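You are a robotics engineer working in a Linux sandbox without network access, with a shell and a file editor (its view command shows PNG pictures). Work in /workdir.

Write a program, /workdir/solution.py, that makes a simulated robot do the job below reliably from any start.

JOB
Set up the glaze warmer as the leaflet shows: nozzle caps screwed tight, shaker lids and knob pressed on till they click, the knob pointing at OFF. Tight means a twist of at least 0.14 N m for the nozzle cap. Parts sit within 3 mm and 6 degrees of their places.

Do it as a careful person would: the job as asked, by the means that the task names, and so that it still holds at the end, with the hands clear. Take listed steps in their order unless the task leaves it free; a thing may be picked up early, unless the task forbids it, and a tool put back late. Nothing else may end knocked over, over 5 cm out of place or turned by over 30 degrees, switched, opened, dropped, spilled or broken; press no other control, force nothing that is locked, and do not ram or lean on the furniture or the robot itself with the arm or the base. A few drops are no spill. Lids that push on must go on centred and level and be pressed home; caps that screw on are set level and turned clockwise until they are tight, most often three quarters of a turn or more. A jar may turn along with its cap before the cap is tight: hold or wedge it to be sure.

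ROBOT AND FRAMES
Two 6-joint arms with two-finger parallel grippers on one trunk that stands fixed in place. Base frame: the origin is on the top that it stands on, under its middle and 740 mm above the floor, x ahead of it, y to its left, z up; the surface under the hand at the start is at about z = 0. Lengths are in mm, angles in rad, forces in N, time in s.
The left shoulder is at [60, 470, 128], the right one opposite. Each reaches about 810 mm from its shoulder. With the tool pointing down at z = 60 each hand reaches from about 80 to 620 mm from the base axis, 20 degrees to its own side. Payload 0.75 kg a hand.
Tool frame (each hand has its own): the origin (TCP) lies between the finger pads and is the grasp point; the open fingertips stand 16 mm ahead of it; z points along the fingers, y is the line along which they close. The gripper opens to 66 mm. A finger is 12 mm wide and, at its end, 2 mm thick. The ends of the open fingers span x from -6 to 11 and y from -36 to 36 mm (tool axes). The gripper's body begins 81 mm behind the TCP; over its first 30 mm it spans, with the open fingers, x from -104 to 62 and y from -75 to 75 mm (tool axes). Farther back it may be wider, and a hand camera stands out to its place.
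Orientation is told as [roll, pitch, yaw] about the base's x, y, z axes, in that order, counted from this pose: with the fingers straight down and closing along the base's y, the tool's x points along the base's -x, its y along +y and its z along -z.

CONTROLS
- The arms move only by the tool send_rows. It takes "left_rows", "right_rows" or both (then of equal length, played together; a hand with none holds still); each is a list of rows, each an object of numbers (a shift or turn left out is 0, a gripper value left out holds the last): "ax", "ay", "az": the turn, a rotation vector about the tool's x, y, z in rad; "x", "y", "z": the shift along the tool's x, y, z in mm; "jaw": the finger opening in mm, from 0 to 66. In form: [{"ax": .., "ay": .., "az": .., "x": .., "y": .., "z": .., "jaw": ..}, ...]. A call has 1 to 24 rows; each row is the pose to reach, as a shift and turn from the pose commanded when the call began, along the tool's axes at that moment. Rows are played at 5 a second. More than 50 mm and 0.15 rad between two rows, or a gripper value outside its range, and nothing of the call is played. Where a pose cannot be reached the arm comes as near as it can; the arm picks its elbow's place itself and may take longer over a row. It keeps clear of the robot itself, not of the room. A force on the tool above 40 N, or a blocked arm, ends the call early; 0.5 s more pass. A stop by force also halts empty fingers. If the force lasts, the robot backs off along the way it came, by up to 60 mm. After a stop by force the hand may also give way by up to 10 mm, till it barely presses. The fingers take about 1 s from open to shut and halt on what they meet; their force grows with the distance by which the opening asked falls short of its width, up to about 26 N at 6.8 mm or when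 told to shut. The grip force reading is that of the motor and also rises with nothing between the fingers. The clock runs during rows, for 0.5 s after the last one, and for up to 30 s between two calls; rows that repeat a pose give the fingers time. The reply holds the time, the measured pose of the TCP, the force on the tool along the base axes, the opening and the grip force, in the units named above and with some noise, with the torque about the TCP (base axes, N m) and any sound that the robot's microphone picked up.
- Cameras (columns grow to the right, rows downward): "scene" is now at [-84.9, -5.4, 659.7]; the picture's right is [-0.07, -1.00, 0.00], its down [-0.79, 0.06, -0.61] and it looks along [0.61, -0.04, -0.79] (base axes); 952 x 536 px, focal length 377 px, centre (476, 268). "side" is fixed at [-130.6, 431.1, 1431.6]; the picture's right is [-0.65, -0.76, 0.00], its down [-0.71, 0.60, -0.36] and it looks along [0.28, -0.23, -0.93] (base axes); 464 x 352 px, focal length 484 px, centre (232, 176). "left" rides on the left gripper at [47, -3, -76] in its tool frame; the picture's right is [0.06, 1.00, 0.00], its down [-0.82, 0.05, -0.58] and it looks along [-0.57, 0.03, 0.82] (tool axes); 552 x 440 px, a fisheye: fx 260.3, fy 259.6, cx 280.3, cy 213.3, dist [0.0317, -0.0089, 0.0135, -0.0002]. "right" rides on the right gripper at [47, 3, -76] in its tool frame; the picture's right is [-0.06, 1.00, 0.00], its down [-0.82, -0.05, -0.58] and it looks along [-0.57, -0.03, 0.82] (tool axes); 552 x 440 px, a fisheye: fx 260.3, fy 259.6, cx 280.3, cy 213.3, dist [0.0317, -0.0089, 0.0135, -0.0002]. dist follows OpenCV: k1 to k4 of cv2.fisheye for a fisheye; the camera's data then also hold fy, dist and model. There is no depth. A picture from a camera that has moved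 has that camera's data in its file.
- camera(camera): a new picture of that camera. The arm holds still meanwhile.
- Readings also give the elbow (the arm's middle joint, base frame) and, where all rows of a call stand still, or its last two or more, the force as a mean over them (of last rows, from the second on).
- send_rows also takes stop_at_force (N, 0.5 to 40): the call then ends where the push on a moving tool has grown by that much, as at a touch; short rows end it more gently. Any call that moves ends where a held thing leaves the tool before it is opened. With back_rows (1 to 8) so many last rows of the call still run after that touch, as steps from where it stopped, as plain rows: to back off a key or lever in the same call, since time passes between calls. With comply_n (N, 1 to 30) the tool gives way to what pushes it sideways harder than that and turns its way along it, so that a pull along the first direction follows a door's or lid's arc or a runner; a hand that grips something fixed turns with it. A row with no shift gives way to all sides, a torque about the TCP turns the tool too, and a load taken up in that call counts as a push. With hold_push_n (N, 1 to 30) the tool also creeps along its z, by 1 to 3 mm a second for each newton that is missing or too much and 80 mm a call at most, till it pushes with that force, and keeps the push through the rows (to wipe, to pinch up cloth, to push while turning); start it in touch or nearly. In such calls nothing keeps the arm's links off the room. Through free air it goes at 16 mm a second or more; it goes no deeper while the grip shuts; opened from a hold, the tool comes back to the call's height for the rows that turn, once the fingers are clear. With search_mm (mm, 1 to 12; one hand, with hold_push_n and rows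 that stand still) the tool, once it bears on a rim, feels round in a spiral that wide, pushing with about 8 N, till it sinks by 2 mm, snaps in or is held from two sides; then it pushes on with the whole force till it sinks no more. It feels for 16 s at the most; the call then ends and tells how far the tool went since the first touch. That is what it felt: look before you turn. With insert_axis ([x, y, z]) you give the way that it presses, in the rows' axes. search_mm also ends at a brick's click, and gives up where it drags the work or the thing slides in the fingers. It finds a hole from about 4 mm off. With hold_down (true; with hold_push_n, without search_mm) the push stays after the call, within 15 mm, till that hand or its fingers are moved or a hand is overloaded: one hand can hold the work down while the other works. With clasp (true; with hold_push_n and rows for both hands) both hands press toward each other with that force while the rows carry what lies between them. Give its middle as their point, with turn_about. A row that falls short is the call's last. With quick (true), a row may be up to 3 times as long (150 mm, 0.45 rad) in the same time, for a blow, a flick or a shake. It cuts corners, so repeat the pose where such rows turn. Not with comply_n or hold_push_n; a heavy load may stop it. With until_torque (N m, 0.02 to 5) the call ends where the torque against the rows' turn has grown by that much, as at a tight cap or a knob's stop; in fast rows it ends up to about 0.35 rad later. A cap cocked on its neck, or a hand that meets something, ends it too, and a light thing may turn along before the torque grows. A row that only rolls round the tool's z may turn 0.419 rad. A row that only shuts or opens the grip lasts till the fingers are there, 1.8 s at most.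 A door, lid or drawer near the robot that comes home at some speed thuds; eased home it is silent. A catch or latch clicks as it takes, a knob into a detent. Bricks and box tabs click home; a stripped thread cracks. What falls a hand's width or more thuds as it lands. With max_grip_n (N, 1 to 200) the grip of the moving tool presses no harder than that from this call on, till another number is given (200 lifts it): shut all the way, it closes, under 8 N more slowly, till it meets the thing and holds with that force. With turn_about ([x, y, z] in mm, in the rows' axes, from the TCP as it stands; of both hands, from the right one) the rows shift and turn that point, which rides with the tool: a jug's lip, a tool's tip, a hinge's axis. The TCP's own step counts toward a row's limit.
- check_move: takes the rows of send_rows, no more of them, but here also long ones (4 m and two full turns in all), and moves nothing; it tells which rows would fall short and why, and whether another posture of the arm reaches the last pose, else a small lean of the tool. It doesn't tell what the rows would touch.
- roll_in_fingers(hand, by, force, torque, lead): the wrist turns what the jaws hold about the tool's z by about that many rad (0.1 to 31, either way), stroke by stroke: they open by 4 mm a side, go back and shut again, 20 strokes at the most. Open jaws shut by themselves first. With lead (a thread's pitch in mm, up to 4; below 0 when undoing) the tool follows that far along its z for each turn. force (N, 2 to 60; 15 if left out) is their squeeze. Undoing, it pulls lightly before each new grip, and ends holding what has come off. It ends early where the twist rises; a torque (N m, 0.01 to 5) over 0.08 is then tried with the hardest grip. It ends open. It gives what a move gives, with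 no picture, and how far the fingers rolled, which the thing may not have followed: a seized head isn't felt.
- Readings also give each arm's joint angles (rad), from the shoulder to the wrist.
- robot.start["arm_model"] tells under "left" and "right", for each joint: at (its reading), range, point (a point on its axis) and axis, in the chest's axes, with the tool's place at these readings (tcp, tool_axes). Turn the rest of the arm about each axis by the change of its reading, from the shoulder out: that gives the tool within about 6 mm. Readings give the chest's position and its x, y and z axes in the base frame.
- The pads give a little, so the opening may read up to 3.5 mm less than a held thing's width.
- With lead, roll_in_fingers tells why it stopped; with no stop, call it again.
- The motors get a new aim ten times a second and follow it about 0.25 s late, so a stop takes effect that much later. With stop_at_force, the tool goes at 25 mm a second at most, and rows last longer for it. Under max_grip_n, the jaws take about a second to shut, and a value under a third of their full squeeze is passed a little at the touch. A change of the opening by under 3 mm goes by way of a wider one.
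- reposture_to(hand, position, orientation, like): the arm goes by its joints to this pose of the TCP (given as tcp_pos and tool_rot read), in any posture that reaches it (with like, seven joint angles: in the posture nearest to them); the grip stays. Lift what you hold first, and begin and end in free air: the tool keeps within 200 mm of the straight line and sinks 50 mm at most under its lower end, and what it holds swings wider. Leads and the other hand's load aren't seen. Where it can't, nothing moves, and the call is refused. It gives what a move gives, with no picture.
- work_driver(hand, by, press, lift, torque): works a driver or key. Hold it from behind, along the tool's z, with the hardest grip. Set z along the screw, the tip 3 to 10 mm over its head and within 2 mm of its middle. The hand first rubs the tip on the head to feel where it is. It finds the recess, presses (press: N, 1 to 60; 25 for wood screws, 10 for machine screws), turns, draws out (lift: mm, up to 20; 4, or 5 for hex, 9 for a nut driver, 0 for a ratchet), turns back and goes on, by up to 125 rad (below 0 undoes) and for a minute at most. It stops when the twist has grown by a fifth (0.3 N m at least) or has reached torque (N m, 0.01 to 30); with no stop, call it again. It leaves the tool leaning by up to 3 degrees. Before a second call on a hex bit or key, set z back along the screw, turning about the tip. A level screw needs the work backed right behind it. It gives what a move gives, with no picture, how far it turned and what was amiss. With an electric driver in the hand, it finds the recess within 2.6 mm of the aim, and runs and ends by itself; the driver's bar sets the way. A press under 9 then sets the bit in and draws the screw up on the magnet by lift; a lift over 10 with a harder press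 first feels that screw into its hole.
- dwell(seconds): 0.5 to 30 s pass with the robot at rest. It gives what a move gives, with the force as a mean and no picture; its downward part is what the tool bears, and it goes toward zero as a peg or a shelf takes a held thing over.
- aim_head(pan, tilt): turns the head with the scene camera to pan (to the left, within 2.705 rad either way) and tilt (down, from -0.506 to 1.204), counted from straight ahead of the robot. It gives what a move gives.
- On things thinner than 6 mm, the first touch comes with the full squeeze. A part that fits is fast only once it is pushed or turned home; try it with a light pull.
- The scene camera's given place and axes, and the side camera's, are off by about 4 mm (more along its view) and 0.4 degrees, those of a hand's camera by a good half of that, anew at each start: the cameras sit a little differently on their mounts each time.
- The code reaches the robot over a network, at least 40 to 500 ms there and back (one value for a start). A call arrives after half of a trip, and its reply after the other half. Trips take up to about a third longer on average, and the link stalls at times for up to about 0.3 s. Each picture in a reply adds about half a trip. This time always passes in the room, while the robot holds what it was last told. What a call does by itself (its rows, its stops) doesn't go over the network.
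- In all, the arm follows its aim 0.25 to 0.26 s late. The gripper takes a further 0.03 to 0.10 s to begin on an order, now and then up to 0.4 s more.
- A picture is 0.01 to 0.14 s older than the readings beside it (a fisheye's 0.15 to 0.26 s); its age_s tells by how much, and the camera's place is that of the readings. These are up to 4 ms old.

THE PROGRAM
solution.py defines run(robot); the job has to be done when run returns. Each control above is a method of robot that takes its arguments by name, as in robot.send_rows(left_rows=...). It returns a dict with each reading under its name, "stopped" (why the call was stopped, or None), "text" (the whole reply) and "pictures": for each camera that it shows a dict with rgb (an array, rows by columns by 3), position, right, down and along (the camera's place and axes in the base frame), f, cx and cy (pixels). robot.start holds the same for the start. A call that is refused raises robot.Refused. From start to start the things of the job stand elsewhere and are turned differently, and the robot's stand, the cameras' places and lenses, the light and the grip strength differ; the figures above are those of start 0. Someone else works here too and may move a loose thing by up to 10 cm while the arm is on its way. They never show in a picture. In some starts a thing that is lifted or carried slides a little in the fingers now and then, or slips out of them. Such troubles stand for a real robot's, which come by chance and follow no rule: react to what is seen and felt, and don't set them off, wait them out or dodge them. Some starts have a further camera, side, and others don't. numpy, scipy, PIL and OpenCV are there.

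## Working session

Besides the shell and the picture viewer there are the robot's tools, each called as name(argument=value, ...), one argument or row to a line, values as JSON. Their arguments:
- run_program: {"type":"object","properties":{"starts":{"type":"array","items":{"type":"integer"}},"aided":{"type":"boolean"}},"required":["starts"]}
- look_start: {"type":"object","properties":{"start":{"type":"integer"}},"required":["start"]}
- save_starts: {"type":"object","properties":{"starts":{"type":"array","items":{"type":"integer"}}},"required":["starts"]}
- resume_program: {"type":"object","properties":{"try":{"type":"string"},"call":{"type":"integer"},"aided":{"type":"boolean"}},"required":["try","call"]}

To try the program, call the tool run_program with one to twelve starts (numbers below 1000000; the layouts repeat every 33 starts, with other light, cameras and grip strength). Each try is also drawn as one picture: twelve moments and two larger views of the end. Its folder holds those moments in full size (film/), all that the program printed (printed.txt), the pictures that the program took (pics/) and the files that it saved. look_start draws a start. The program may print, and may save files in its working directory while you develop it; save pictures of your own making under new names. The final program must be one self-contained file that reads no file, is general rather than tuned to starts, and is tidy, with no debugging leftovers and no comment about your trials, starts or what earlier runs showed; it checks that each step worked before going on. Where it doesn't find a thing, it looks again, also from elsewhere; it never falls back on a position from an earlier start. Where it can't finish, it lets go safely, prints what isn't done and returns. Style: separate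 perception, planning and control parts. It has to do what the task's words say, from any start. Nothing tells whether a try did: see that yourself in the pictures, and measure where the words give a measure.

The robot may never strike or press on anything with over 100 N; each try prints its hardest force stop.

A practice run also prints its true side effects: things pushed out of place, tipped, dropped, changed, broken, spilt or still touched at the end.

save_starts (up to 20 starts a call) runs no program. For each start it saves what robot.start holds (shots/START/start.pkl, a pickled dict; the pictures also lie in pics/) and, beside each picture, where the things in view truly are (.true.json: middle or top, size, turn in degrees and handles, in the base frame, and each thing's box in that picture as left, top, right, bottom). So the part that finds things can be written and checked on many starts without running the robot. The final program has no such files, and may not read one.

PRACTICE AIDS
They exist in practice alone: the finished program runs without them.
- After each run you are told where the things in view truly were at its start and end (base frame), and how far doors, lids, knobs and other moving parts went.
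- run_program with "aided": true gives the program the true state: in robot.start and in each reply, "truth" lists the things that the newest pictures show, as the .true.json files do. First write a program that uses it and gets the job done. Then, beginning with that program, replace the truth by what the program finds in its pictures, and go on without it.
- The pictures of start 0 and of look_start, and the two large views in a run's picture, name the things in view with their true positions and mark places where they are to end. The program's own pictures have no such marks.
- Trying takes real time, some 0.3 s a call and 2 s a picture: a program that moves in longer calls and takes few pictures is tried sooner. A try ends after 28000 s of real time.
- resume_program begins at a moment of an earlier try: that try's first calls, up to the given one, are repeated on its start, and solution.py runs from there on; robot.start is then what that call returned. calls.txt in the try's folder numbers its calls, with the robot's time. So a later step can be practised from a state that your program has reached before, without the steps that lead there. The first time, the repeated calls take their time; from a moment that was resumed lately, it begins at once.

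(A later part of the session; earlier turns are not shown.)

```bash
cd /workdir && cat src/i_job.py
```

```text
# ======================================================================================
# Control: handling parts under the hand's camera
# ======================================================================================

class Worker:
    """One arm at work: it gets about, and takes, fits, fastens and leaves parts."""
    TIGHT = 0.2         # N m

    def __init__(self, arm, eyes):
        self.arm, self.hand, self.eyes, self.world = arm, arm.hand, eyes, eyes.world

    # ---- getting about

    def travel(self, joints, jaw=None):
        path = route(self.world, self.hand, joints, max(self.hand.gap, jaw or 0))
        if path is None:
            raise Setback(f"the {self.hand.name} arm finds no free way")
        #D note(' route', self.hand.name, 'gap %.1f' % Room(self.world, self.hand).least_gap(path[len(path)//4:1+3*len(path)//4], self.hand.gap).min(), 'top %.0f' % self.hand.chain.forward(path)[:, 2, 3].max())
        self.arm.move(path, jaw=jaw)

    def slide(self, *tools, **options):
        """Goes through tool poses on straight lines."""
        legs = itertools.pairwise([self.hand.tool, *tools])
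        self.arm.move(np.vstack([straight(self.hand, start, end)[1:] for start, end in legs]), **options)

    def steer(self, tool, pivot, tolerance, tries=3):
        """Brings the tool to a pose from above, till its point `pivot` is within `tolerance` sideways."""
        hand, point = self.hand, pose(position=pivot)
        start, goal = (within_reach(hand, shifted(tool, height * Z), pivot) for height in (6, 0))
        for _ in range(tries):
            miss = twist_between(hand.tool @ point, hand.tool_at(goal) @ point)
            #D note('  steer', miss/UN)
            if length(miss[3:5]) < tolerance and abs(miss[5]) < 1.5 and length(miss[:3]) < 1.5 * DEG * tolerance:
                return
            self.arm.run_up(start, goal)

    def unfold(self):
        """Leaves the starting pose upward and swings out of the head camera's view."""
        waist, *_, wrist = self.hand.joints
        self.arm.move([np.r_[waist, RAISED, wrist], np.r_[0, RAISED, 0], PARKED], jaw=FULL_GAP)

    def park(self):
        if abs(self.hand.joints - PARKED).max() > 0.1:
            self.travel(PARKED)

    def look(self, focus=()):
        self.eyes.look(self.hand, focus)
        if self.world.warmer.support < 0.3:
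            raise Setback("the warmer isn't seen where it was")

    def views(self, targets, distance):
        """Pictures of those of the targets that this arm can get a view of."""
        pictures = []
        for target in targets:
            joints = viewpoint(self.world, self.hand, target, distance)
            if joints is not None:
                with contextlib.suppress(Setback):
                    self.travel(joints, FULL_GAP)
                    pictures.append(self.eyes.look(self.hand))
        self.park()
        return pictures

    # ---- taking and leaving parts

    def locate(self, part):
        """The part's pose as seen now, which must be near the one expected."""
        expected = part.pose
        self.look([part])
        part.pose = nearest_spin(part.kind, part.pose, expected)
        change = twist_between(expected, part.pose)
        if not part.known or length(change[:3]) > 15 * DEG or length(change[3:]) > 12:
            raise Setback(f"the {part.kind.name} isn't where it was")
        return part.pose

    def take(self, part, transfer):
        room, tool = Room(self.world, self.hand, without=[part]), part.pose @ transfer.grip
        self.travel(within_reach(self.hand, stand_off(room, tool, 65)), best_opening(room, tool, transfer.width))
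        self.slide(self.locate(part) @ transfer.grip @ pose(position=-0.5 * Z), speed=20)
        self.steer(self.locate(part) @ transfer.grip, PINCH, 1.5, tries=2)
        self.seize(part, transfer.width)

    def seize(self, part, width, force=200):
        seen = inverse(self.hand.tool) @ part.pose
        self.arm.grip(0, force)
        #D note(' gap', self.hand.gap, width)
        if not max(width - 5.5, EMPTY_GAP) < self.hand.gap < width + 2.5:
            self.let_go(part, width)
            raise Setback(f"the fingers missed the {part.kind.name}")
        self.hand.take_hold(part, seen)

    def let_go(self, part, width):
        """Opens the fingers round a part and draws them back."""
        room = Room(self.world, self.hand, without=[part])
        self.arm.grip(best_opening(room, self.hand.tool, width))
        self.hand.load = None
        self.slide(stand_off(room, self.hand.tool, 55), speed=20)

    def bring(self, transfer, height):
        """Carries the load to some height above where it is to be left, and returns that pose."""
        hand, stop = self.hand, transfer.stop
        place = nearest_spin(hand.load.kind, stop.pose if stop.arrival is None else stop.arrival, transfer.release @ hand.hold)
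        self.travel(within_reach(hand, shifted(place, height * Z) @ inverse(hand.hold), hand.hold[:3, 3]))
        return place

    def set_down(self, transfer):
        hand, part = self.hand, self.hand.load
        place = self.bring(transfer, 20)
        self.look()
        self.steer(shifted(place, 3 * Z) @ inverse(hand.hold), hand.hold[:3, 3], 2, tries=1)
        self.slide(shifted(hand.tool, (place[2, 3] - 1 - (hand.tool @ hand.hold)[2, 3]) * Z), speed=5, free=False)
        part.pose = self.world.nearest_rest(part.kind, hand.tool @ hand.hold)
        part.doubt = spread([0.1 * DEG, 0.1 * DEG, 3 * DEG], [3, 3, 0.15])
        self.let_go(part, hand.gap)
        self.look([part])

    # ---- putting parts into their seats

    def watch(self, seat):
        """The load's pose as seen now."""
        hand, before = self.hand, self.hand.seized
        self.look([seat.host] if seat.host.seated else [])
        if hand.load.support < 0.3:
            raise Setback(f"the {seat.kind.name} isn't seen in the fingers")
        if length(twist_between(before, hand.seized)[:3]) > 10 * DEG:
            raise Setback(f"the {seat.kind.name} has slid in the fingers")
        return hand.tool @ hand.hold

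    def mount(self, seat, transfer):
        like = self.bring(transfer, seat.depth + 25)
        self.watch(seat)
        for gate in seat.gates:
            self.enter(seat, gate, like)
        if not seat.kind.squat:
            self.sink(seat, like)

    def enter(self, seat, gate, like):
        """Tries the load into an opening, lightly, and each time a little more aside, till it is seen inside."""
        hand, clicks = self.hand, self.arm.drives.clicks
        for attempt in range(8):
            aside = np.r_[2 * np.sin(1.9 * attempt) / seat.kind.radius * Z, 0.55 * np.sqrt(attempt) * about(2, 2.4 * attempt)[0]]
            for last in (False, True):
                poses = gate.way_in(seat.kind, twisted(seat.nearest(like), aside), hand.chain.shoulder)
                self.steer(poses[0] @ inverse(hand.hold), hand.hold[:3, 3], 0.7 if any(gate.slant) else 0.4, 3 if last else 1)
                if last:
                    start = pose(poses[0][:3, :3], np.r_[poses[0][:2, 3], (hand.tool @ hand.hold)[2, 3]])
                    #D note('  aimed', twist_between(hand.tool @ hand.hold, poses[0])/UN)
                    self.slide(*(poses[1:] @ inverse(start) @ hand.tool), speed=5 + 5 * any(gate.slant), free=False)
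                heights = seat.foot_heights(self.watch(seat)) - gate.height
            #D note(' PECK', seat.label, attempt, '%.1f %.1f' % (heights.min(), heights.max()))
            if heights.max() < -0.4 * gate.stroke or self.arm.drives.clicks > clicks:
                return
            self.slide(shifted(hand.tool, (8 - heights.min()) * Z), speed=8, free=False)
        raise Setback(f"the {seat.kind.name} doesn't go in")

    def sink(self, seat, like):
        """Lowers the load to the bottom of its seat in short steps, easing off where it sticks."""
        hand = self.hand
        for _ in range(3):
            path = straight(hand, hand.tool, shifted(seat.nearest(like), -1.5 * Z) @ inverse(hand.hold))[1:]
            for piece in np.array_split(path, (len(path) + 1) // 2):
                self.arm.move(piece, speed=8, free=False)
                if hand.tool[2, 3] - hand.tool_at(piece[-1])[2, 3] > 5:
                    break
            if seat.foot_heights(self.watch(seat)).max() < 2 + seat.kind.radius / 50:
                return
            self.slide(shifted(hand.tool, 4 * Z), speed=8, free=False)
        raise Setback(f"the {seat.kind.name} sticks on its way in")

    # ---- fastening

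    def press_home(self, seat, clicks):
        """Presses the load on, ever harder, till more than so many clicks have been heard."""
        for force in (6, 12, 18, 24):
            clicked = self.arm.drives.clicks > clicks
            self.arm.press(force)
            #D note(' press', force, self.arm.drives.clicks - clicks, seat.foot_heights(self.hand.tool @ self.hand.hold).mean().round(1), DEV.last[self.hand.name + '_force'])
            if clicked:
                break
        self.arm.press(0)
        return self.arm.drives.clicks > clicks

    def screw(self, seat):
        """Turns the held cap clockwise about its own axis till it is tight."""
        hand, place = self.hand, seat.pose
        for _ in range(24):
            cap = self.watch(seat)
            upright = shifted(nearest_spin(CAP, place, cap), (cap[2, 3] - place[2, 3]) * Z)
            path, angle = turning(hand, upright @ inverse(hand.hold), place[:3, 3], 1.4, sink=2)
            if angle < 0.2:
                self.wind_back(seat)
            elif self.stroke(path):
                return True
        return False

    def stroke(self, path):
        try:
            self.arm.move(path, speed=30, free=False, until_torque=self.TIGHT)
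        except Setback as setback:
            if "torque" not in str(setback):
                raise
            return True
        return False

    def wind_back(self, seat):
        """Opens the fingers, turns the wrist back round the cap, and takes a new grip."""
        hand, cap, width = self.hand, self.hand.load, self.hand.gap + 1
        cap.pose, cap.doubt, cap.seated = hand.tool @ hand.hold, snug(CAP), True
        path, _ = turning(hand, shifted(hand.tool, 2 * Z), cap.pose[:3, 3], -4.2)
        self.arm.grip(width + 18)
        hand.load = None
        self.arm.move(path)
        like = hand.tool @ hand.hold
        self.steer(nearest_spin(CAP, self.locate(cap), like) @ inverse(hand.hold), PINCH, 1.0, tries=2)
        self.seize(cap, width)


# ======================================================================================
# The job
# ======================================================================================

class Job:
    """Works through the leaflet's steps."""

    def __init__(self, robot):
        self.world = World(robot.start)
        self.drives = Drives(robot, self.world)
        self.eyes = Eyes(self.drives.call, self.world)
        self.workers = {hand: Worker(arm, self.eyes) for hand, arm in self.drives.arms.items()}
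        self.seats = seats_of(self.world)

    def overview(self):
        for worker in self.workers.values():
            worker.park()
        for pan, tilt in ((0.0, 1.02), (0.25, 0.9), (-0.25, 0.9)):
            self.drives.call("aim_head", pan=pan, tilt=tilt)
            picture = self.eyes.overview()
            if picture:
                return picture
        raise Setback("the warmer isn't to be seen")

    def survey(self, scatter=0):
        """Looks over the whole table with all cameras for the parts that are missing."""
        pictures = [self.overview()]
        for hand, worker in self.workers.items():
            side = [1, -hand.chain.sense, 1]
            targets = np.r_[carry(self.world.warmer.pose, np.multiply([(-60, 140, 0), (140, 170, 0), (170, 400, 0)], side)),
                            np.multiply([(210, 380, 0)], side)]
            pictures += worker.views(targets + scatter * RANDOM.normal(size=targets.shape) * [1, 1, 0], 330)
        self.eyes.search(pictures, self.world.parts)
        #D for p in self.world.parts: note('found', p.kind.name, p.known, p.centre, '%.0f' % (tilt_of(p.pose)/DEG))

    def find(self, kind):
        """A loose part of this kind.  If none is known, it is sought where it was last seen, then everywhere."""
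        parts = [part for part in self.world.parts if part.kind is kind and not part.seated]
        if not any(part.known for part in parts):
            place, pictures = parts[0].centre * [1, 1, 0], [self.overview()]
            for hand, worker in self.workers.items():
                if 150 < length(place - hand.chain.shoulder) < 620 and place[0] > 50:
                    pictures += worker.views([place], 280)
            self.eyes.search(pictures, parts, place, 250)
        if not any(part.known for part in parts):
            self.survey(scatter=40)
        part = max(parts, key=lambda part: (any(hand.load is part for hand in self.workers), part.known, part.centre[1]))
        if not part.known:
            raise Setback(f"the {kind.name} isn't to be seen")
        return part

    def fetch(self, part, goal):
        """Has a part in one hand so that it can go to the goal, after what stop-overs that takes."""
        for _ in range(5):
            held = any(hand.load is part for hand in self.workers)
            transfer = Planner(self.world, part).onward(goal) if held else Planner(self.world, part).transfer(goal)
            if transfer is None:
                break
            #D note('PLAN', part.kind.name, transfer.hand.name, 'final' if transfer.stop is goal else transfer.stop.pose[:3, 3], 'cost %.1f' % transfer.cost, 'lean %.0f %.0f' % (180-tilt_of(part.pose @ transfer.grip)/DEG, 180-tilt_of(transfer.release)/DEG), part.centre)
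            self.workers[self.world.other(transfer.hand)].park()
            if not held:
                self.workers[transfer.hand].take(part, transfer)
            if transfer.stop is goal:
                return transfer
            self.workers[transfer.hand].set_down(transfer)
            if not part.known:
                raise Setback(f"the {part.kind.name} isn't where it was set down")
        raise Setback(f"there is no way to bring the {part.kind.name}")

    def fill(self, seat):
        transfer = self.fetch(self.find(seat.kind), seat.stop())
        hand, worker, part, clicks = transfer.hand, self.workers[transfer.hand], transfer.hand.load, self.drives.clicks
        worker.mount(seat, transfer)
        seat.part = part
        fast = worker.screw(seat) if seat.kind is CAP else worker.press_home(seat, clicks) if seat.kind.squat else True
        place = seat.nearest(hand.tool @ hand.hold)
        worker.let_go(part, hand.gap)
        if not self.eyes.confirm(hand, part, place):
            seat.part = None
            raise Setback(f"the {seat.label} doesn't sit in its place")
        #D note('SEATED', seat.label, fast)
        seat.done = True

    def recover(self):
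        """Takes stock after a setback: what has left the fingers is missing."""
        for hand, worker in self.workers.items():
            part = hand.load
            if part and hand.gap < EMPTY_GAP:
                part.pose, part.known, hand.load = hand.tool @ hand.hold, False, None
            for seat in self.seats:
                if part and seat.part is part:
                    part.pose, part.known, part.seated, seat.done = seat.pose, True, True, True
                    worker.let_go(part, hand.gap)

    def put_down_loads(self):
        for hand, worker in self.workers.items():
            transfer = hand.load and Planner(self.world, hand.load).onward()
            if transfer:
                worker.set_down(transfer)

    def persist(self, step, tries):
        """Takes a step, again after each setback, and tells whether it got through."""
        for _ in range(tries):
            try:
                step()
                return True
            except Setback as setback:
                print(str(setback)[:110])
                with contextlib.suppress(Setback):
                    self.recover()
        return False

    def run(self):
        for worker in self.workers.values():
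            self.persist(worker.unfold, 2)
        if self.persist(self.survey, 2):
            for seat in self.seats:
                #D if not wanted(seat): continue
                if seat.host is self.world.warmer or seat.host.seated:
                    if not self.persist(functools.partial(self.fill, seat), 3):
                        self.persist(self.put_down_loads, 3)
        for worker in self.workers.values():
            self.persist(worker.park, 3)
        undone = [seat.label for seat in self.seats if not seat.done]
        print("Not done: " + ", ".join(undone) if undone else "The glaze warmer is set up.")


def run(robot):
    Job(robot).run()
```

```bash
cd /workdir && cat src/d_world.py src/f_eyes.py
```

```text
# ======================================================================================
# Perception: what is known of the hands and of the table
# ======================================================================================

class Drift:
    """How far a tool truly lies from where its motors read it, as a twist that varies smoothly with
    the joint angles: a Gaussian process that learns from the hand's pictures."""
    FRAMES = ((1.2 * DEG, 3), (1.8 * DEG, 4), (1.5 * DEG, 2), (1.2 * DEG, 1.5))
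    RIPPLES = ((0.9, 0.8 * DEG, 4.0), (0.15, 0.12 * DEG, 0.6))
    WEIGHTS = np.array([0.7, 1, 1, 1, 1, 0.35])
    MEMORY = 70

    def __init__(self, chain):
        self.chain = chain
        self.joints, self.rows, self.values = np.zeros((0, 6)), np.zeros((0, 6, 6)), np.zeros((0, 6))
        self.pulls, self.steady, self.precision = np.zeros((0, 6)), np.zeros(6 * len(self.FRAMES)), np.zeros((0, 0))
        self.latest = np.zeros(6)

    def _basis(self, joints):
        """Twists that are constant in the base, the turret, the wrist and the tool."""
        tool = self.chain.forward(joints)[..., :3, :3]
        frames = (np.eye(3), about(2, self.chain.sense * joints[..., 0]),
                  tool @ about(2, -self.chain.sense * joints[..., 5]), tool)
        basis = np.zeros(joints.shape + (6 * len(frames),))
        for k, (frame, (turns, shifts)) in enumerate(zip(frames, self.FRAMES)):
            basis[..., :3, 6 * k:6 * k + 3], basis[..., 3:, 6 * k + 3:6 * k + 6] = turns * frame, shifts * frame
        return basis

    def _ripples(self, first, second):
        square = cdist(first * self.WEIGHTS, second * self.WEIGHTS, "sqeuclidean")
        return [(np.exp(-0.5 * square / width ** 2), spread(turns, shifts)) for width, turns, shifts in self.RIPPLES]

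    def _covariance(self, first, second):
        steady = self._basis(first).reshape(-1, len(self.steady)) @ self._basis(second).reshape(-1, len(self.steady)).T
        return steady + sum(np.kron(near, size) for near, size in self._ripples(first, second))

    def _noise(self, joints):
        jacobian = 0.0005 * self.chain.jacobian(joints)
        return jacobian @ jacobian.T + spread(0.02 * DEG, 0.1)

    def at(self, joints):
        flat = joints.reshape(-1, 6)
        ripple = sum(near @ self.pulls @ size for near, size in self._ripples(flat, self.joints))
        nearness = np.exp(-0.5 * cdist(flat, self.joints[-1:], "sqeuclidean") / 0.4 ** 2).sum(1, keepdims=True)
        return (self._basis(flat) @ self.steady + ripple + nearness * self.latest).reshape(joints.shape)

    def doubt(self, joints):
        link = self._covariance(joints[None], self.joints)
        return self._covariance(joints[None], joints[None]) + self._noise(joints) - link @ self.precision @ link.T

    def learn(self, joints, before, after):
        """Takes in what a picture added: `before` and `after` are the twist's mean and covariance."""
        scale = np.r_[[DEG] * 3, 1, 1, 1]
        old, new = (np.linalg.inv(doubt / np.outer(scale, scale)) for _, doubt in (before, after))
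        gains, axes = np.linalg.eigh(new - old)
        gains = np.sqrt(np.maximum(gains, 1e-4))
        rows = gains[:, None] * axes.T / scale
        value = rows @ before[0] + np.where(gains > 0.02, axes.T @ new @ ((after[0] - before[0]) / scale) / gains, 0)
        keep = np.flatnonzero((length((self.joints - joints) * self.WEIGHTS) > 0.02)
                              | (length(self.rows[:, :, 3:]).sum(1) > 3 * length(rows[:, 3:]).sum()))
        if len(keep) >= self.MEMORY:
            apart = cdist(self.joints[keep], self.joints[keep]) + 9 * np.tri(len(keep))
            keep = np.delete(keep, apart[:-8].min(1).argmin())
        self.joints, self.rows, self.values = (np.r_[known[keep], [fresh]] for known, fresh in
                                               ((self.joints, joints), (self.rows, rows), (self.values, value)))
        rows = block_diag(*self.rows)
        prior = self._covariance(self.joints, self.joints) + block_diag(*map(self._noise, self.joints))
        gain = np.linalg.solve(rows @ prior @ rows.T + np.eye(len(rows)), rows).T
        self.precision, self.pulls = gain @ rows, (gain @ self.values.ravel()).reshape(-1, 6)
        self.steady = np.einsum("nij,ni->j", self._basis(self.joints), self.pulls)
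        self.latest = self.latest + after[0] - self.at(joints)


def box_points(box, pitch):
    """Points on the surface of a box (x0, x1, y0, y1, z0, z1)."""
    ends = np.reshape(box[:6], (3, 2))
    points = lattice(*(np.linspace(a, b, int(np.ceil((b - a) / pitch)) + 1) for a, b in ends))
    return points[((points == ends[:, 0]) | (points == ends[:, 1])).any(1)]


class Hand:
    """An arm as it is read and as it truly stands, and what it holds.  `hold` is the load's pose in
    the tool's frame as last seen, `seized` the one in which it was gripped or to which it has slid."""
    LINK_RADII = np.repeat([40, 38, 44], [8, 8, 3])

    def __init__(self, name, start):
        self.name = name
        self.chain = Chain(np.add(start["chest position"], start["arm_model"][name]["point"][1]))
        self.drift = Drift(self.chain)
        self.load, self.hold, self.seized = None, np.eye(4), np.eye(4)
        self.read(start)
        self.mount = self.told_mount = inverse(self.chain.forward(self.joints)) @ camera_pose(start["pictures"][name])

    def read(self, reply):
        """Takes in a reply's readings; the tool's pose sharpens the coarse joint angles."""
        roll, pitch, yaw = reply[f"{self.name}_tool_rot"]
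        reading = pose(about(2, yaw) @ about(1, pitch) @ about(0, roll) @ DOWN, reply[f"{self.name}_tcp_pos"])
        joints = np.delete(reply[f"{self.name}_joint angles"], 2)
        weights = np.repeat([1 / 0.0004, 1 / 0.12], 3)
        rows = self.chain.jacobian(joints) * weights[:, None]
        miss = twist_between(self.chain.forward(joints), reading) * weights
        self.joints = joints + np.linalg.solve(rows.T @ rows + np.eye(6) / 0.001 ** 2, rows.T @ miss)
        self.gap = reply[f"{self.name}_finger_gap"]
        self.twist = -reading[:3, 2] @ reply[f"{self.name}_torque"]

    def take_hold(self, part, seen):
        """Notes that the fingers hold a part at about the pose `seen`; they square it to their pads."""
        holds = [nearest_spin(part.kind, inverse(grip.pose), seen) for grip in part.kind.grips]
        moves = [twist_between(pose(position=PINCH), seen @ inverse(hold) @ pose(position=PINCH)) for hold in holds]
        best = np.argmin(length(moves * np.repeat([60, 1], 3)))
        hold = shifted(turned_about(holds[best], moves[best][1] * Y, PINCH), moves[best][3:] * [1, 0, 1])
        self.load, self.hold, self.seized, part.seated = part, hold, hold.copy(), False

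    def tool_at(self, joints):
        return twisted(self.chain.forward(joints), self.drift.at(joints))

    @property
    def tool(self):
        return self.tool_at(self.joints)

    def joints_for(self, tools, rounds=3):
        """The joint readings at which the tool truly has these poses."""
        joints = self.chain.solve(tools)
        for _ in range(rounds):
            joints = self.chain.solve(twisted(tools, -self.drift.at(np.maximum(joints, self.chain.LOW))))
        return joints

    def link_balls(self, joints):
        """Middles of the balls, of LINK_RADII, that enclose the arm up to the gripper's motor."""
        tool, axes, places = self.chain.links(joints)
        shoulder, elbow, wrist = (places[..., k, None, :] for k in (1, 2, 3))
        upper = elbow - shoulder
        crank = 0.96 * upper - 0.19 * cross(axes[..., 1, None, :], upper)
        shares = np.linspace(0, 1, 8)[:, None]
        return np.concatenate([shoulder + (0.1 + 0.9 * shares) * crank, elbow + shares * (wrist - elbow),
                               wrist + shares[1:4] * 105 * tool[..., None, :3, 2]], axis=-2)


class Thing(Body):
    """One of the things on the table.  It is `known` once it has been seen, until it is missed."""

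    def __init__(self, kind, place=None):
        super().__init__(kind.solids, np.eye(4) if place is None else place)
        self.kind, self.known, self.seated, self.support = kind, place is not None, False, np.nan

    @property
    def centre(self):
        return carry(self.pose, self.kind.centre)


class World:
    """The warmer, the things round it and the two hands."""

    def __init__(self, start):
        self.hands = [Hand(name, start) for name in ("left", "right")]
        self.warmer, self.leaflet = Thing(WARMER), Thing(LEAFLET)
        self.parts = [Thing(kind) for kind in (INSERT, PLATE, *BOTTLES, *SHAKERS, KNOB, THERMOMETER, *[CAP, LID] * 3)]
        self.robot = Body([lathe([(radius, 0, UNKNOWN), (radius, top, UNKNOWN), (0, top, UNKNOWN)], (x, y, 0), 3, 500)
                           for x, y, radius, top in ROBOT_POSTS], np.eye(4))

    def other(self, hand):
        return self.hands[1 - self.hands.index(hand)]

    def standing(self):
        """The parts whose place is known and that no hand holds."""
        return [part for part in self.parts if part.known and all(part is not hand.load for hand in self.hands)]

    def scenery(self):
        return [thing for thing in (self.warmer, self.leaflet) if thing.known] + self.standing() + [self.robot]

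    def ground(self, points):
        """The height of whatever would bear a thing at these points."""
        height = np.zeros(points.shape[:-1])
        if self.warmer.known:
            local = carry(inverse(self.warmer.pose), points)
            for box in WARMER.bounds[:GROUND_BOXES]:
                height[footprint_distance(local, box) < 0] = box[5]
        return height

    def lowered(self, kind, poses):
        """The poses, moved up or down till the thing touches the ground."""
        points = carry(poses, kind.outside)
        return shifted(poses, (self.ground(points) - points[..., 2]).max(-1)[..., None] * Z)

    def nearest_rest(self, kind, place):
        """The pose nearest to this one in which the thing lies flat."""
        up = place[2, :3]
        spins = about(2, [-heading(-up)]) if kind.folds == ROUND else kind.spins[:, :3, :3]
        ups = np.array([(rest @ spin)[2] for rest in kind.rests for spin in spins])
        level = turned_about(place, swing(place[:3, :3] @ ups[(ups @ up).argmax()], Z), carry(place, kind.centre))
        return self.lowered(kind, level)


# ======================================================================================
# Perception: taking pictures and keeping the world up to date
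# ======================================================================================

SEARCH_ORDER = [[INSERT], [PLATE], BOTTLES, SHAKERS, [LID, CAP], [KNOB], [THERMOMETER]]
STANDARDS = (0.6, 0.55, 0.47)
# How far a load may be from where it was gripped, about the pinch: if it sits firm, and if it slides.
FIRM = spread([0.8 * DEG, 0.7 * DEG, 0.25 * DEG], [0.6, 0.3, 0.6])
SLIDE = spread([2 * DEG, 10 * DEG, 0.5 * DEG], [4, 0.5, 5])


def snug(kind):
    """How far a part may be from the middle of its seat when it sits in it."""
    return spread([0.3 / kind.radius, 0.3 / kind.radius, 2 / kind.radius], [0.8, 0.8, 0.6 if kind.squat else 0.2])


def blot(picture, points, margin):
    """Marks the convex shape round some points as unusable in a picture."""
    if (((points - picture.eye) @ picture.pose[:3, 2]) > 1).all() or picture.lens is not None:
        mask = np.zeros(picture.valid.shape, np.uint8)
        outline = cv2.convexHull(np.clip(picture.project(points), -3000, 3000).astype(np.int32))
        cv2.fillConvexPoly(mask, outline, 1)
        cv2.polylines(mask, [outline], True, 1, 2 * margin + 1)
        picture.valid &= mask == 0


def blot_arm(picture, hand, own):
    """Marks what an arm hides as unusable; `own` tells that the picture is from its own camera."""
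    tool = picture.pose @ inverse(hand.mount) if own else hand.tool
    ahead = own or unit(tool[:3, 3] - picture.eye) @ picture.pose[:3, 2] > 0.2
    for side, piece in itertools.product((-1, 1), FINGER_SOLIDS if ahead else ()):
        points = np.r_[piece.corners, piece.points]
        blot(picture, carry(tool, (points + Y * hand.gap / 2) * [1, side, 1]), 4 if own else 10)
    for box in GRIPPER_BOXES if ahead and not own else ():
        blot(picture, carry(tool, box_points(box, 200)), 10)
    mask = np.zeros(picture.valid.shape, np.uint8)
    mask[GRIPPER_ROW:] = own
    for middle, radius in zip(hand.link_balls(hand.joints)[:12 if own else None], hand.LINK_RADII):
        if unit(middle - picture.eye) @ picture.pose[:3, 2] > 0.3:
            outline = picture.project(middle + radius * unit(box_points((-1, 1) * 3, 1)))
            cv2.fillConvexPoly(mask, cv2.convexHull(np.clip(outline, -3000, 3000).astype(np.int32)), 1)
    picture.valid &= mask == 0


def calibrate_mount(hand, pictures):
    """Finds where a hand's camera truly sits from the dark outlines of the fingers.  `pictures` are
    pairs of a picture and the gap between the fingers."""
    shares = np.linspace(0, 1, 8)[:, None, None]
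    lines = (FINGER_LINES[:, 0] + shares * (FINGER_LINES[:, 1] - FINGER_LINES[:, 0])).reshape(-1, 3)
    along = np.tile(unit(FINGER_LINES[:, 1] - FINGER_LINES[:, 0]), (len(shares), 1))
    deviations = np.repeat([0.22 * DEG, 2.0], 3)

    def traced(error, shift=0.0):
        back = inverse(twisted(hand.told_mount, error * deviations))
        return np.array([[picture.project(carry(picture.pose @ back, (lines + shift * along + Y * gap / 2) * [1, side, 1]))
                          for side in (-1, 1)] for picture, gap in pictures])

    error = np.zeros(6)
    for reach in (18, 10, 5, 3):
        pixels = traced(error)
        outward = unit(traced(error, 0.1) - pixels)[..., ::-1] * [[[1, -1]], [[-1, 1]]]
        steps = np.arange(-reach, reach + 0.1, 0.25)
        grey = np.array([sample(picture.contrast[..., 0].copy(), rows.reshape(-1, len(steps), 2)) - 30 for (picture, _), rows
                         in zip(pictures, pixels[..., None, :] + steps[:, None] * outward[..., None, :])])
        rise = ((grey[..., 14:] - grey[..., 8:-6]) * (grey[..., :-14] < 70)).reshape(pixels.shape[:-1] + (-1,))
        edges = pixels + steps[11:-3][rise.argmax(-1)][..., None] * outward
        outward *= (rise.max(-1) > 15)[..., None]
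        error = least_squares(lambda guess: np.r_[((traced(guess) - edges) * outward).sum(-1).ravel(), 0.7 * guess],
                              error, loss="soft_l1", f_scale=0.7, max_nfev=15).x
    hand.mount = twisted(hand.told_mount, error * deviations)


class Eyes:
    """Takes pictures and keeps the world in step with them."""

    def __init__(self, call, world):
        self.call, self.world = call, world

    def _take(self, camera):
        return Picture(self.call("camera", camera=camera)["pictures"][camera])

    def _in_view(self, picture, things, share=0.3):
        return [thing for thing in things
                if picture.shows(picture.project(carry(thing.pose, thing.kind.outside))).mean() > share]

    def overview(self):
        """A picture from the head, aligned with the warmer; None if the warmer isn't found.  If the
        warmer has been moved, the parts in it go along and the others have to be sought again."""
        world, picture = self.world, self._take("scene")
        told, before, known = picture.pose, world.warmer.pose, world.warmer.known
        for hand in world.hands:
            blot_arm(picture, hand, own=False)
        if known:
            fit([(picture, world.warmer)], [picture], world.scenery(), (4, 2.5, 1.5, 1))
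            if Contour(picture, world.warmer, world.scenery()).support() > 0.5:
                return picture
        picture.pose, picture.doubt = told, CAMERA_DOUBT
        if not find_warmer(world, picture):
            world.warmer.pose, world.warmer.known = before, known
            return None
        for part in world.standing():
            part.pose, part.known = world.warmer.pose @ inverse(before) @ part.pose, part.seated
        return picture

    def confirm(self, hand, part, place):
        """Whether a part is seen to sit at `place`.  If it isn't, it is sought round there."""
        part.pose, part.doubt, part.seated = place, snug(part.kind), True
        picture, scenery = self.look(hand, [part]), self.world.scenery()
        settled = part.pose, part.doubt
        part.doubt = spread(5 * DEG, 4)
        fit([(picture, part)], [part], scenery, (5, 3, 2, 1.3, 1))
        loose, miss = self._support(picture, part, scenery), twist_between(nearest_spin(part.kind, place, part.pose), part.pose)
        #D note(' confirm %.2f %.2f' % (part.support, loose), twist_between(place, settled[0])/UN, miss/UN)
        if part.support < 0.33 or loose > part.support + 0.12 and (length(miss[:3]) > 4 * DEG or length(miss[3:]) > 3.5):
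            part.seated, part.known = False, loose > 0.6
            self.search([picture], [part], part.centre, 130)
        else:
            part.pose, part.doubt = settled
        return part.seated

    def look(self, hand, focus=()):
        """A picture from a hand.  It corrects the hand's pose, its load's, and those of the `focus` things."""
        picture = self._take(hand.name)
        if hand.mount is hand.told_mount:
            calibrate_mount(hand, [(picture, hand.gap)])
        picture.pose = hand.tool @ hand.mount
        for arm in self.world.hands:
            blot_arm(picture, arm, own=arm is hand)
        if hand.load:
            self._follow_load(hand, picture)
        for part in dict.fromkeys(self._follow_hand(hand, picture, list(focus))):
            if not part.seated:
                part.known = False
                self.search([picture], [part], part.centre, 130)
                #D note('   MISSED', part.kind.name, 'refound' if part.known else 'lost', part.centre)
        return picture

    def _follow_load(self, hand, picture):
        """Fits the load where it was gripped; if it fits clearly better elsewhere, it has slid."""
        tool, load, scenery = hand.tool, hand.load, self.world.scenery()
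        axes = block_diag(tool[:3, :3], tool[:3, :3])

        def doubt_at(point, doubt):
            arm = lever(point - carry(tool, PINCH)) @ axes
            return arm @ doubt @ arm.T

        def fitted(start, doubt, blurs):
            load.pose, load.doubt = start, doubt_at(start[:3, 3], doubt)
            fit([(picture, load)], [load], scenery, blurs)
            return Contour(picture, load, scenery).support(), inverse(tool) @ load.pose

        load.pose = expected = tool @ hand.seized
        twist = best_twist(picture, [load], scenery, doubt_at(picture.eye, SLIDE))
        slid = [fitted(start, SLIDE / 3, (4, 2.5, 1.5, 1))
                for start in (expected, picture.pose @ inverse(twisted(picture.pose, twist)) @ expected)]
        load.support, hand.hold = fitted(tool @ hand.seized, FIRM, (2.5, 1.5, 1))
        if max(support for support, _ in slid) < 0.6 > load.support:
            slid += [fitted(turned_about(expected, angle * DEG * tool[:3, 1], carry(tool, PINCH)), SLIDE / 2, (7, 4, 2.5, 1.5, 1))
                     for angle in (-80, -60, -45, -30, -15, 15, 30, 45, 60, 80)]
        support, hold = max(slid, key=lambda result: result[0])
        #D note('   load %.2f' % load.support, twist_between(hand.seized, hand.hold)/UN, '%.2f' % support, twist_between(hand.seized, hold)/UN)
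        if support > load.support + 0.07:
            hand.take_hold(load, hold)
            load.support, hand.hold = support, hold
        load.pose = tool @ hand.hold
        for box in load.kind.bounds:
            points = np.vstack([solid.points for solid in load.solids])
            blot(picture, carry(load.pose, points[box_distance(points, box) < 0.5]), 3)

    def _follow_hand(self, hand, picture, focus):
        """Fits the camera to the warmer and the nearest parts; a part that isn't there is missed."""
        world, told, scenery = self.world, picture.pose, self.world.scenery()
        before = hand.drift.at(hand.joints), 2 * hand.drift.doubt(hand.joints) + spread(0.1 * DEG, 0.5)
        arm = lever(picture.eye - hand.tool[:3, 3])
        doubt = arm @ before[1] @ arm.T
        marks = sorted(self._in_view(picture, world.standing(), 0.15),
                       key=lambda part: (part not in focus, length(part.centre - picture.eye)))[:7]
        priors = {part: (part.pose, part.doubt + (spread(0.1 * DEG, 0.12) if part.seated else spread([0, 0, DEG], [1, 1, 0])))
                  for part in marks}
        start = twisted(told, best_twist(picture, [world.warmer, *marks], scenery, doubt + spread(0, 1)))
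        while True:
            picture.pose, picture.doubt = start, doubt
            fit([(picture, thing) for thing in (world.warmer, *marks)], [picture, *self._reset(marks, priors)],
                scenery, (3.5, 2, 1.3, 1), means={picture: told})
            for part in (world.warmer, *marks):
                part.support = self._support(picture, part, scenery)
            absent = [part for part in marks if part.support < 0.33]
            #D note('   look', hand.name[0], twist_between(told, picture.pose)/UN, 'sd', np.sqrt(np.diag(picture.doubt))/UN, ' '.join(f'{p.kind.name[:4]}{p.support:.2f}' for p in (world.warmer, *marks)))
            if not absent:
                break
            marks = [part for part in marks if part not in self._reset(absent, priors)]
        back = np.linalg.inv(arm)
        after = twist_between(hand.chain.forward(hand.joints), picture.pose @ inverse(hand.mount)), back @ picture.doubt @ back.T
        if not world.warmer.support < 0.4:
            hand.drift.learn(hand.joints, before, after)
        return [part for part in self._in_view(picture, priors, 0.6) if part not in marks] \
            + [part for part in focus if part not in marks]

    @staticmethod
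    def _reset(parts, priors):
        for part in parts:
            part.pose, part.doubt = priors[part]
        return parts

    @staticmethod
    def _support(picture, thing, scenery):
        """The share of a thing's contour that lies on edges; NaN if too little of it is in view."""
        contour = Contour(picture, thing, scenery)
        return contour.support(1.5) if contour.extent.sum() > (400 if thing.kind is WARMER else 60) else np.nan

    def search(self, pictures, parts, near=(0, 0, 0), within=np.inf):
        """Looks for missing parts in pictures: the large and plain ones first, and ever less strictly."""
        world = self.world
        bodies = world.scenery() + [Body([TABLE_TOP], world.warmer.pose)]
        search = Search(world, [Evidence(picture, bodies) for picture in pictures])
        for standard, group in itertools.product(STANDARDS, SEARCH_ORDER):
            search.find([part for part in parts if part.kind in group], standard, near, within)
        return search
```

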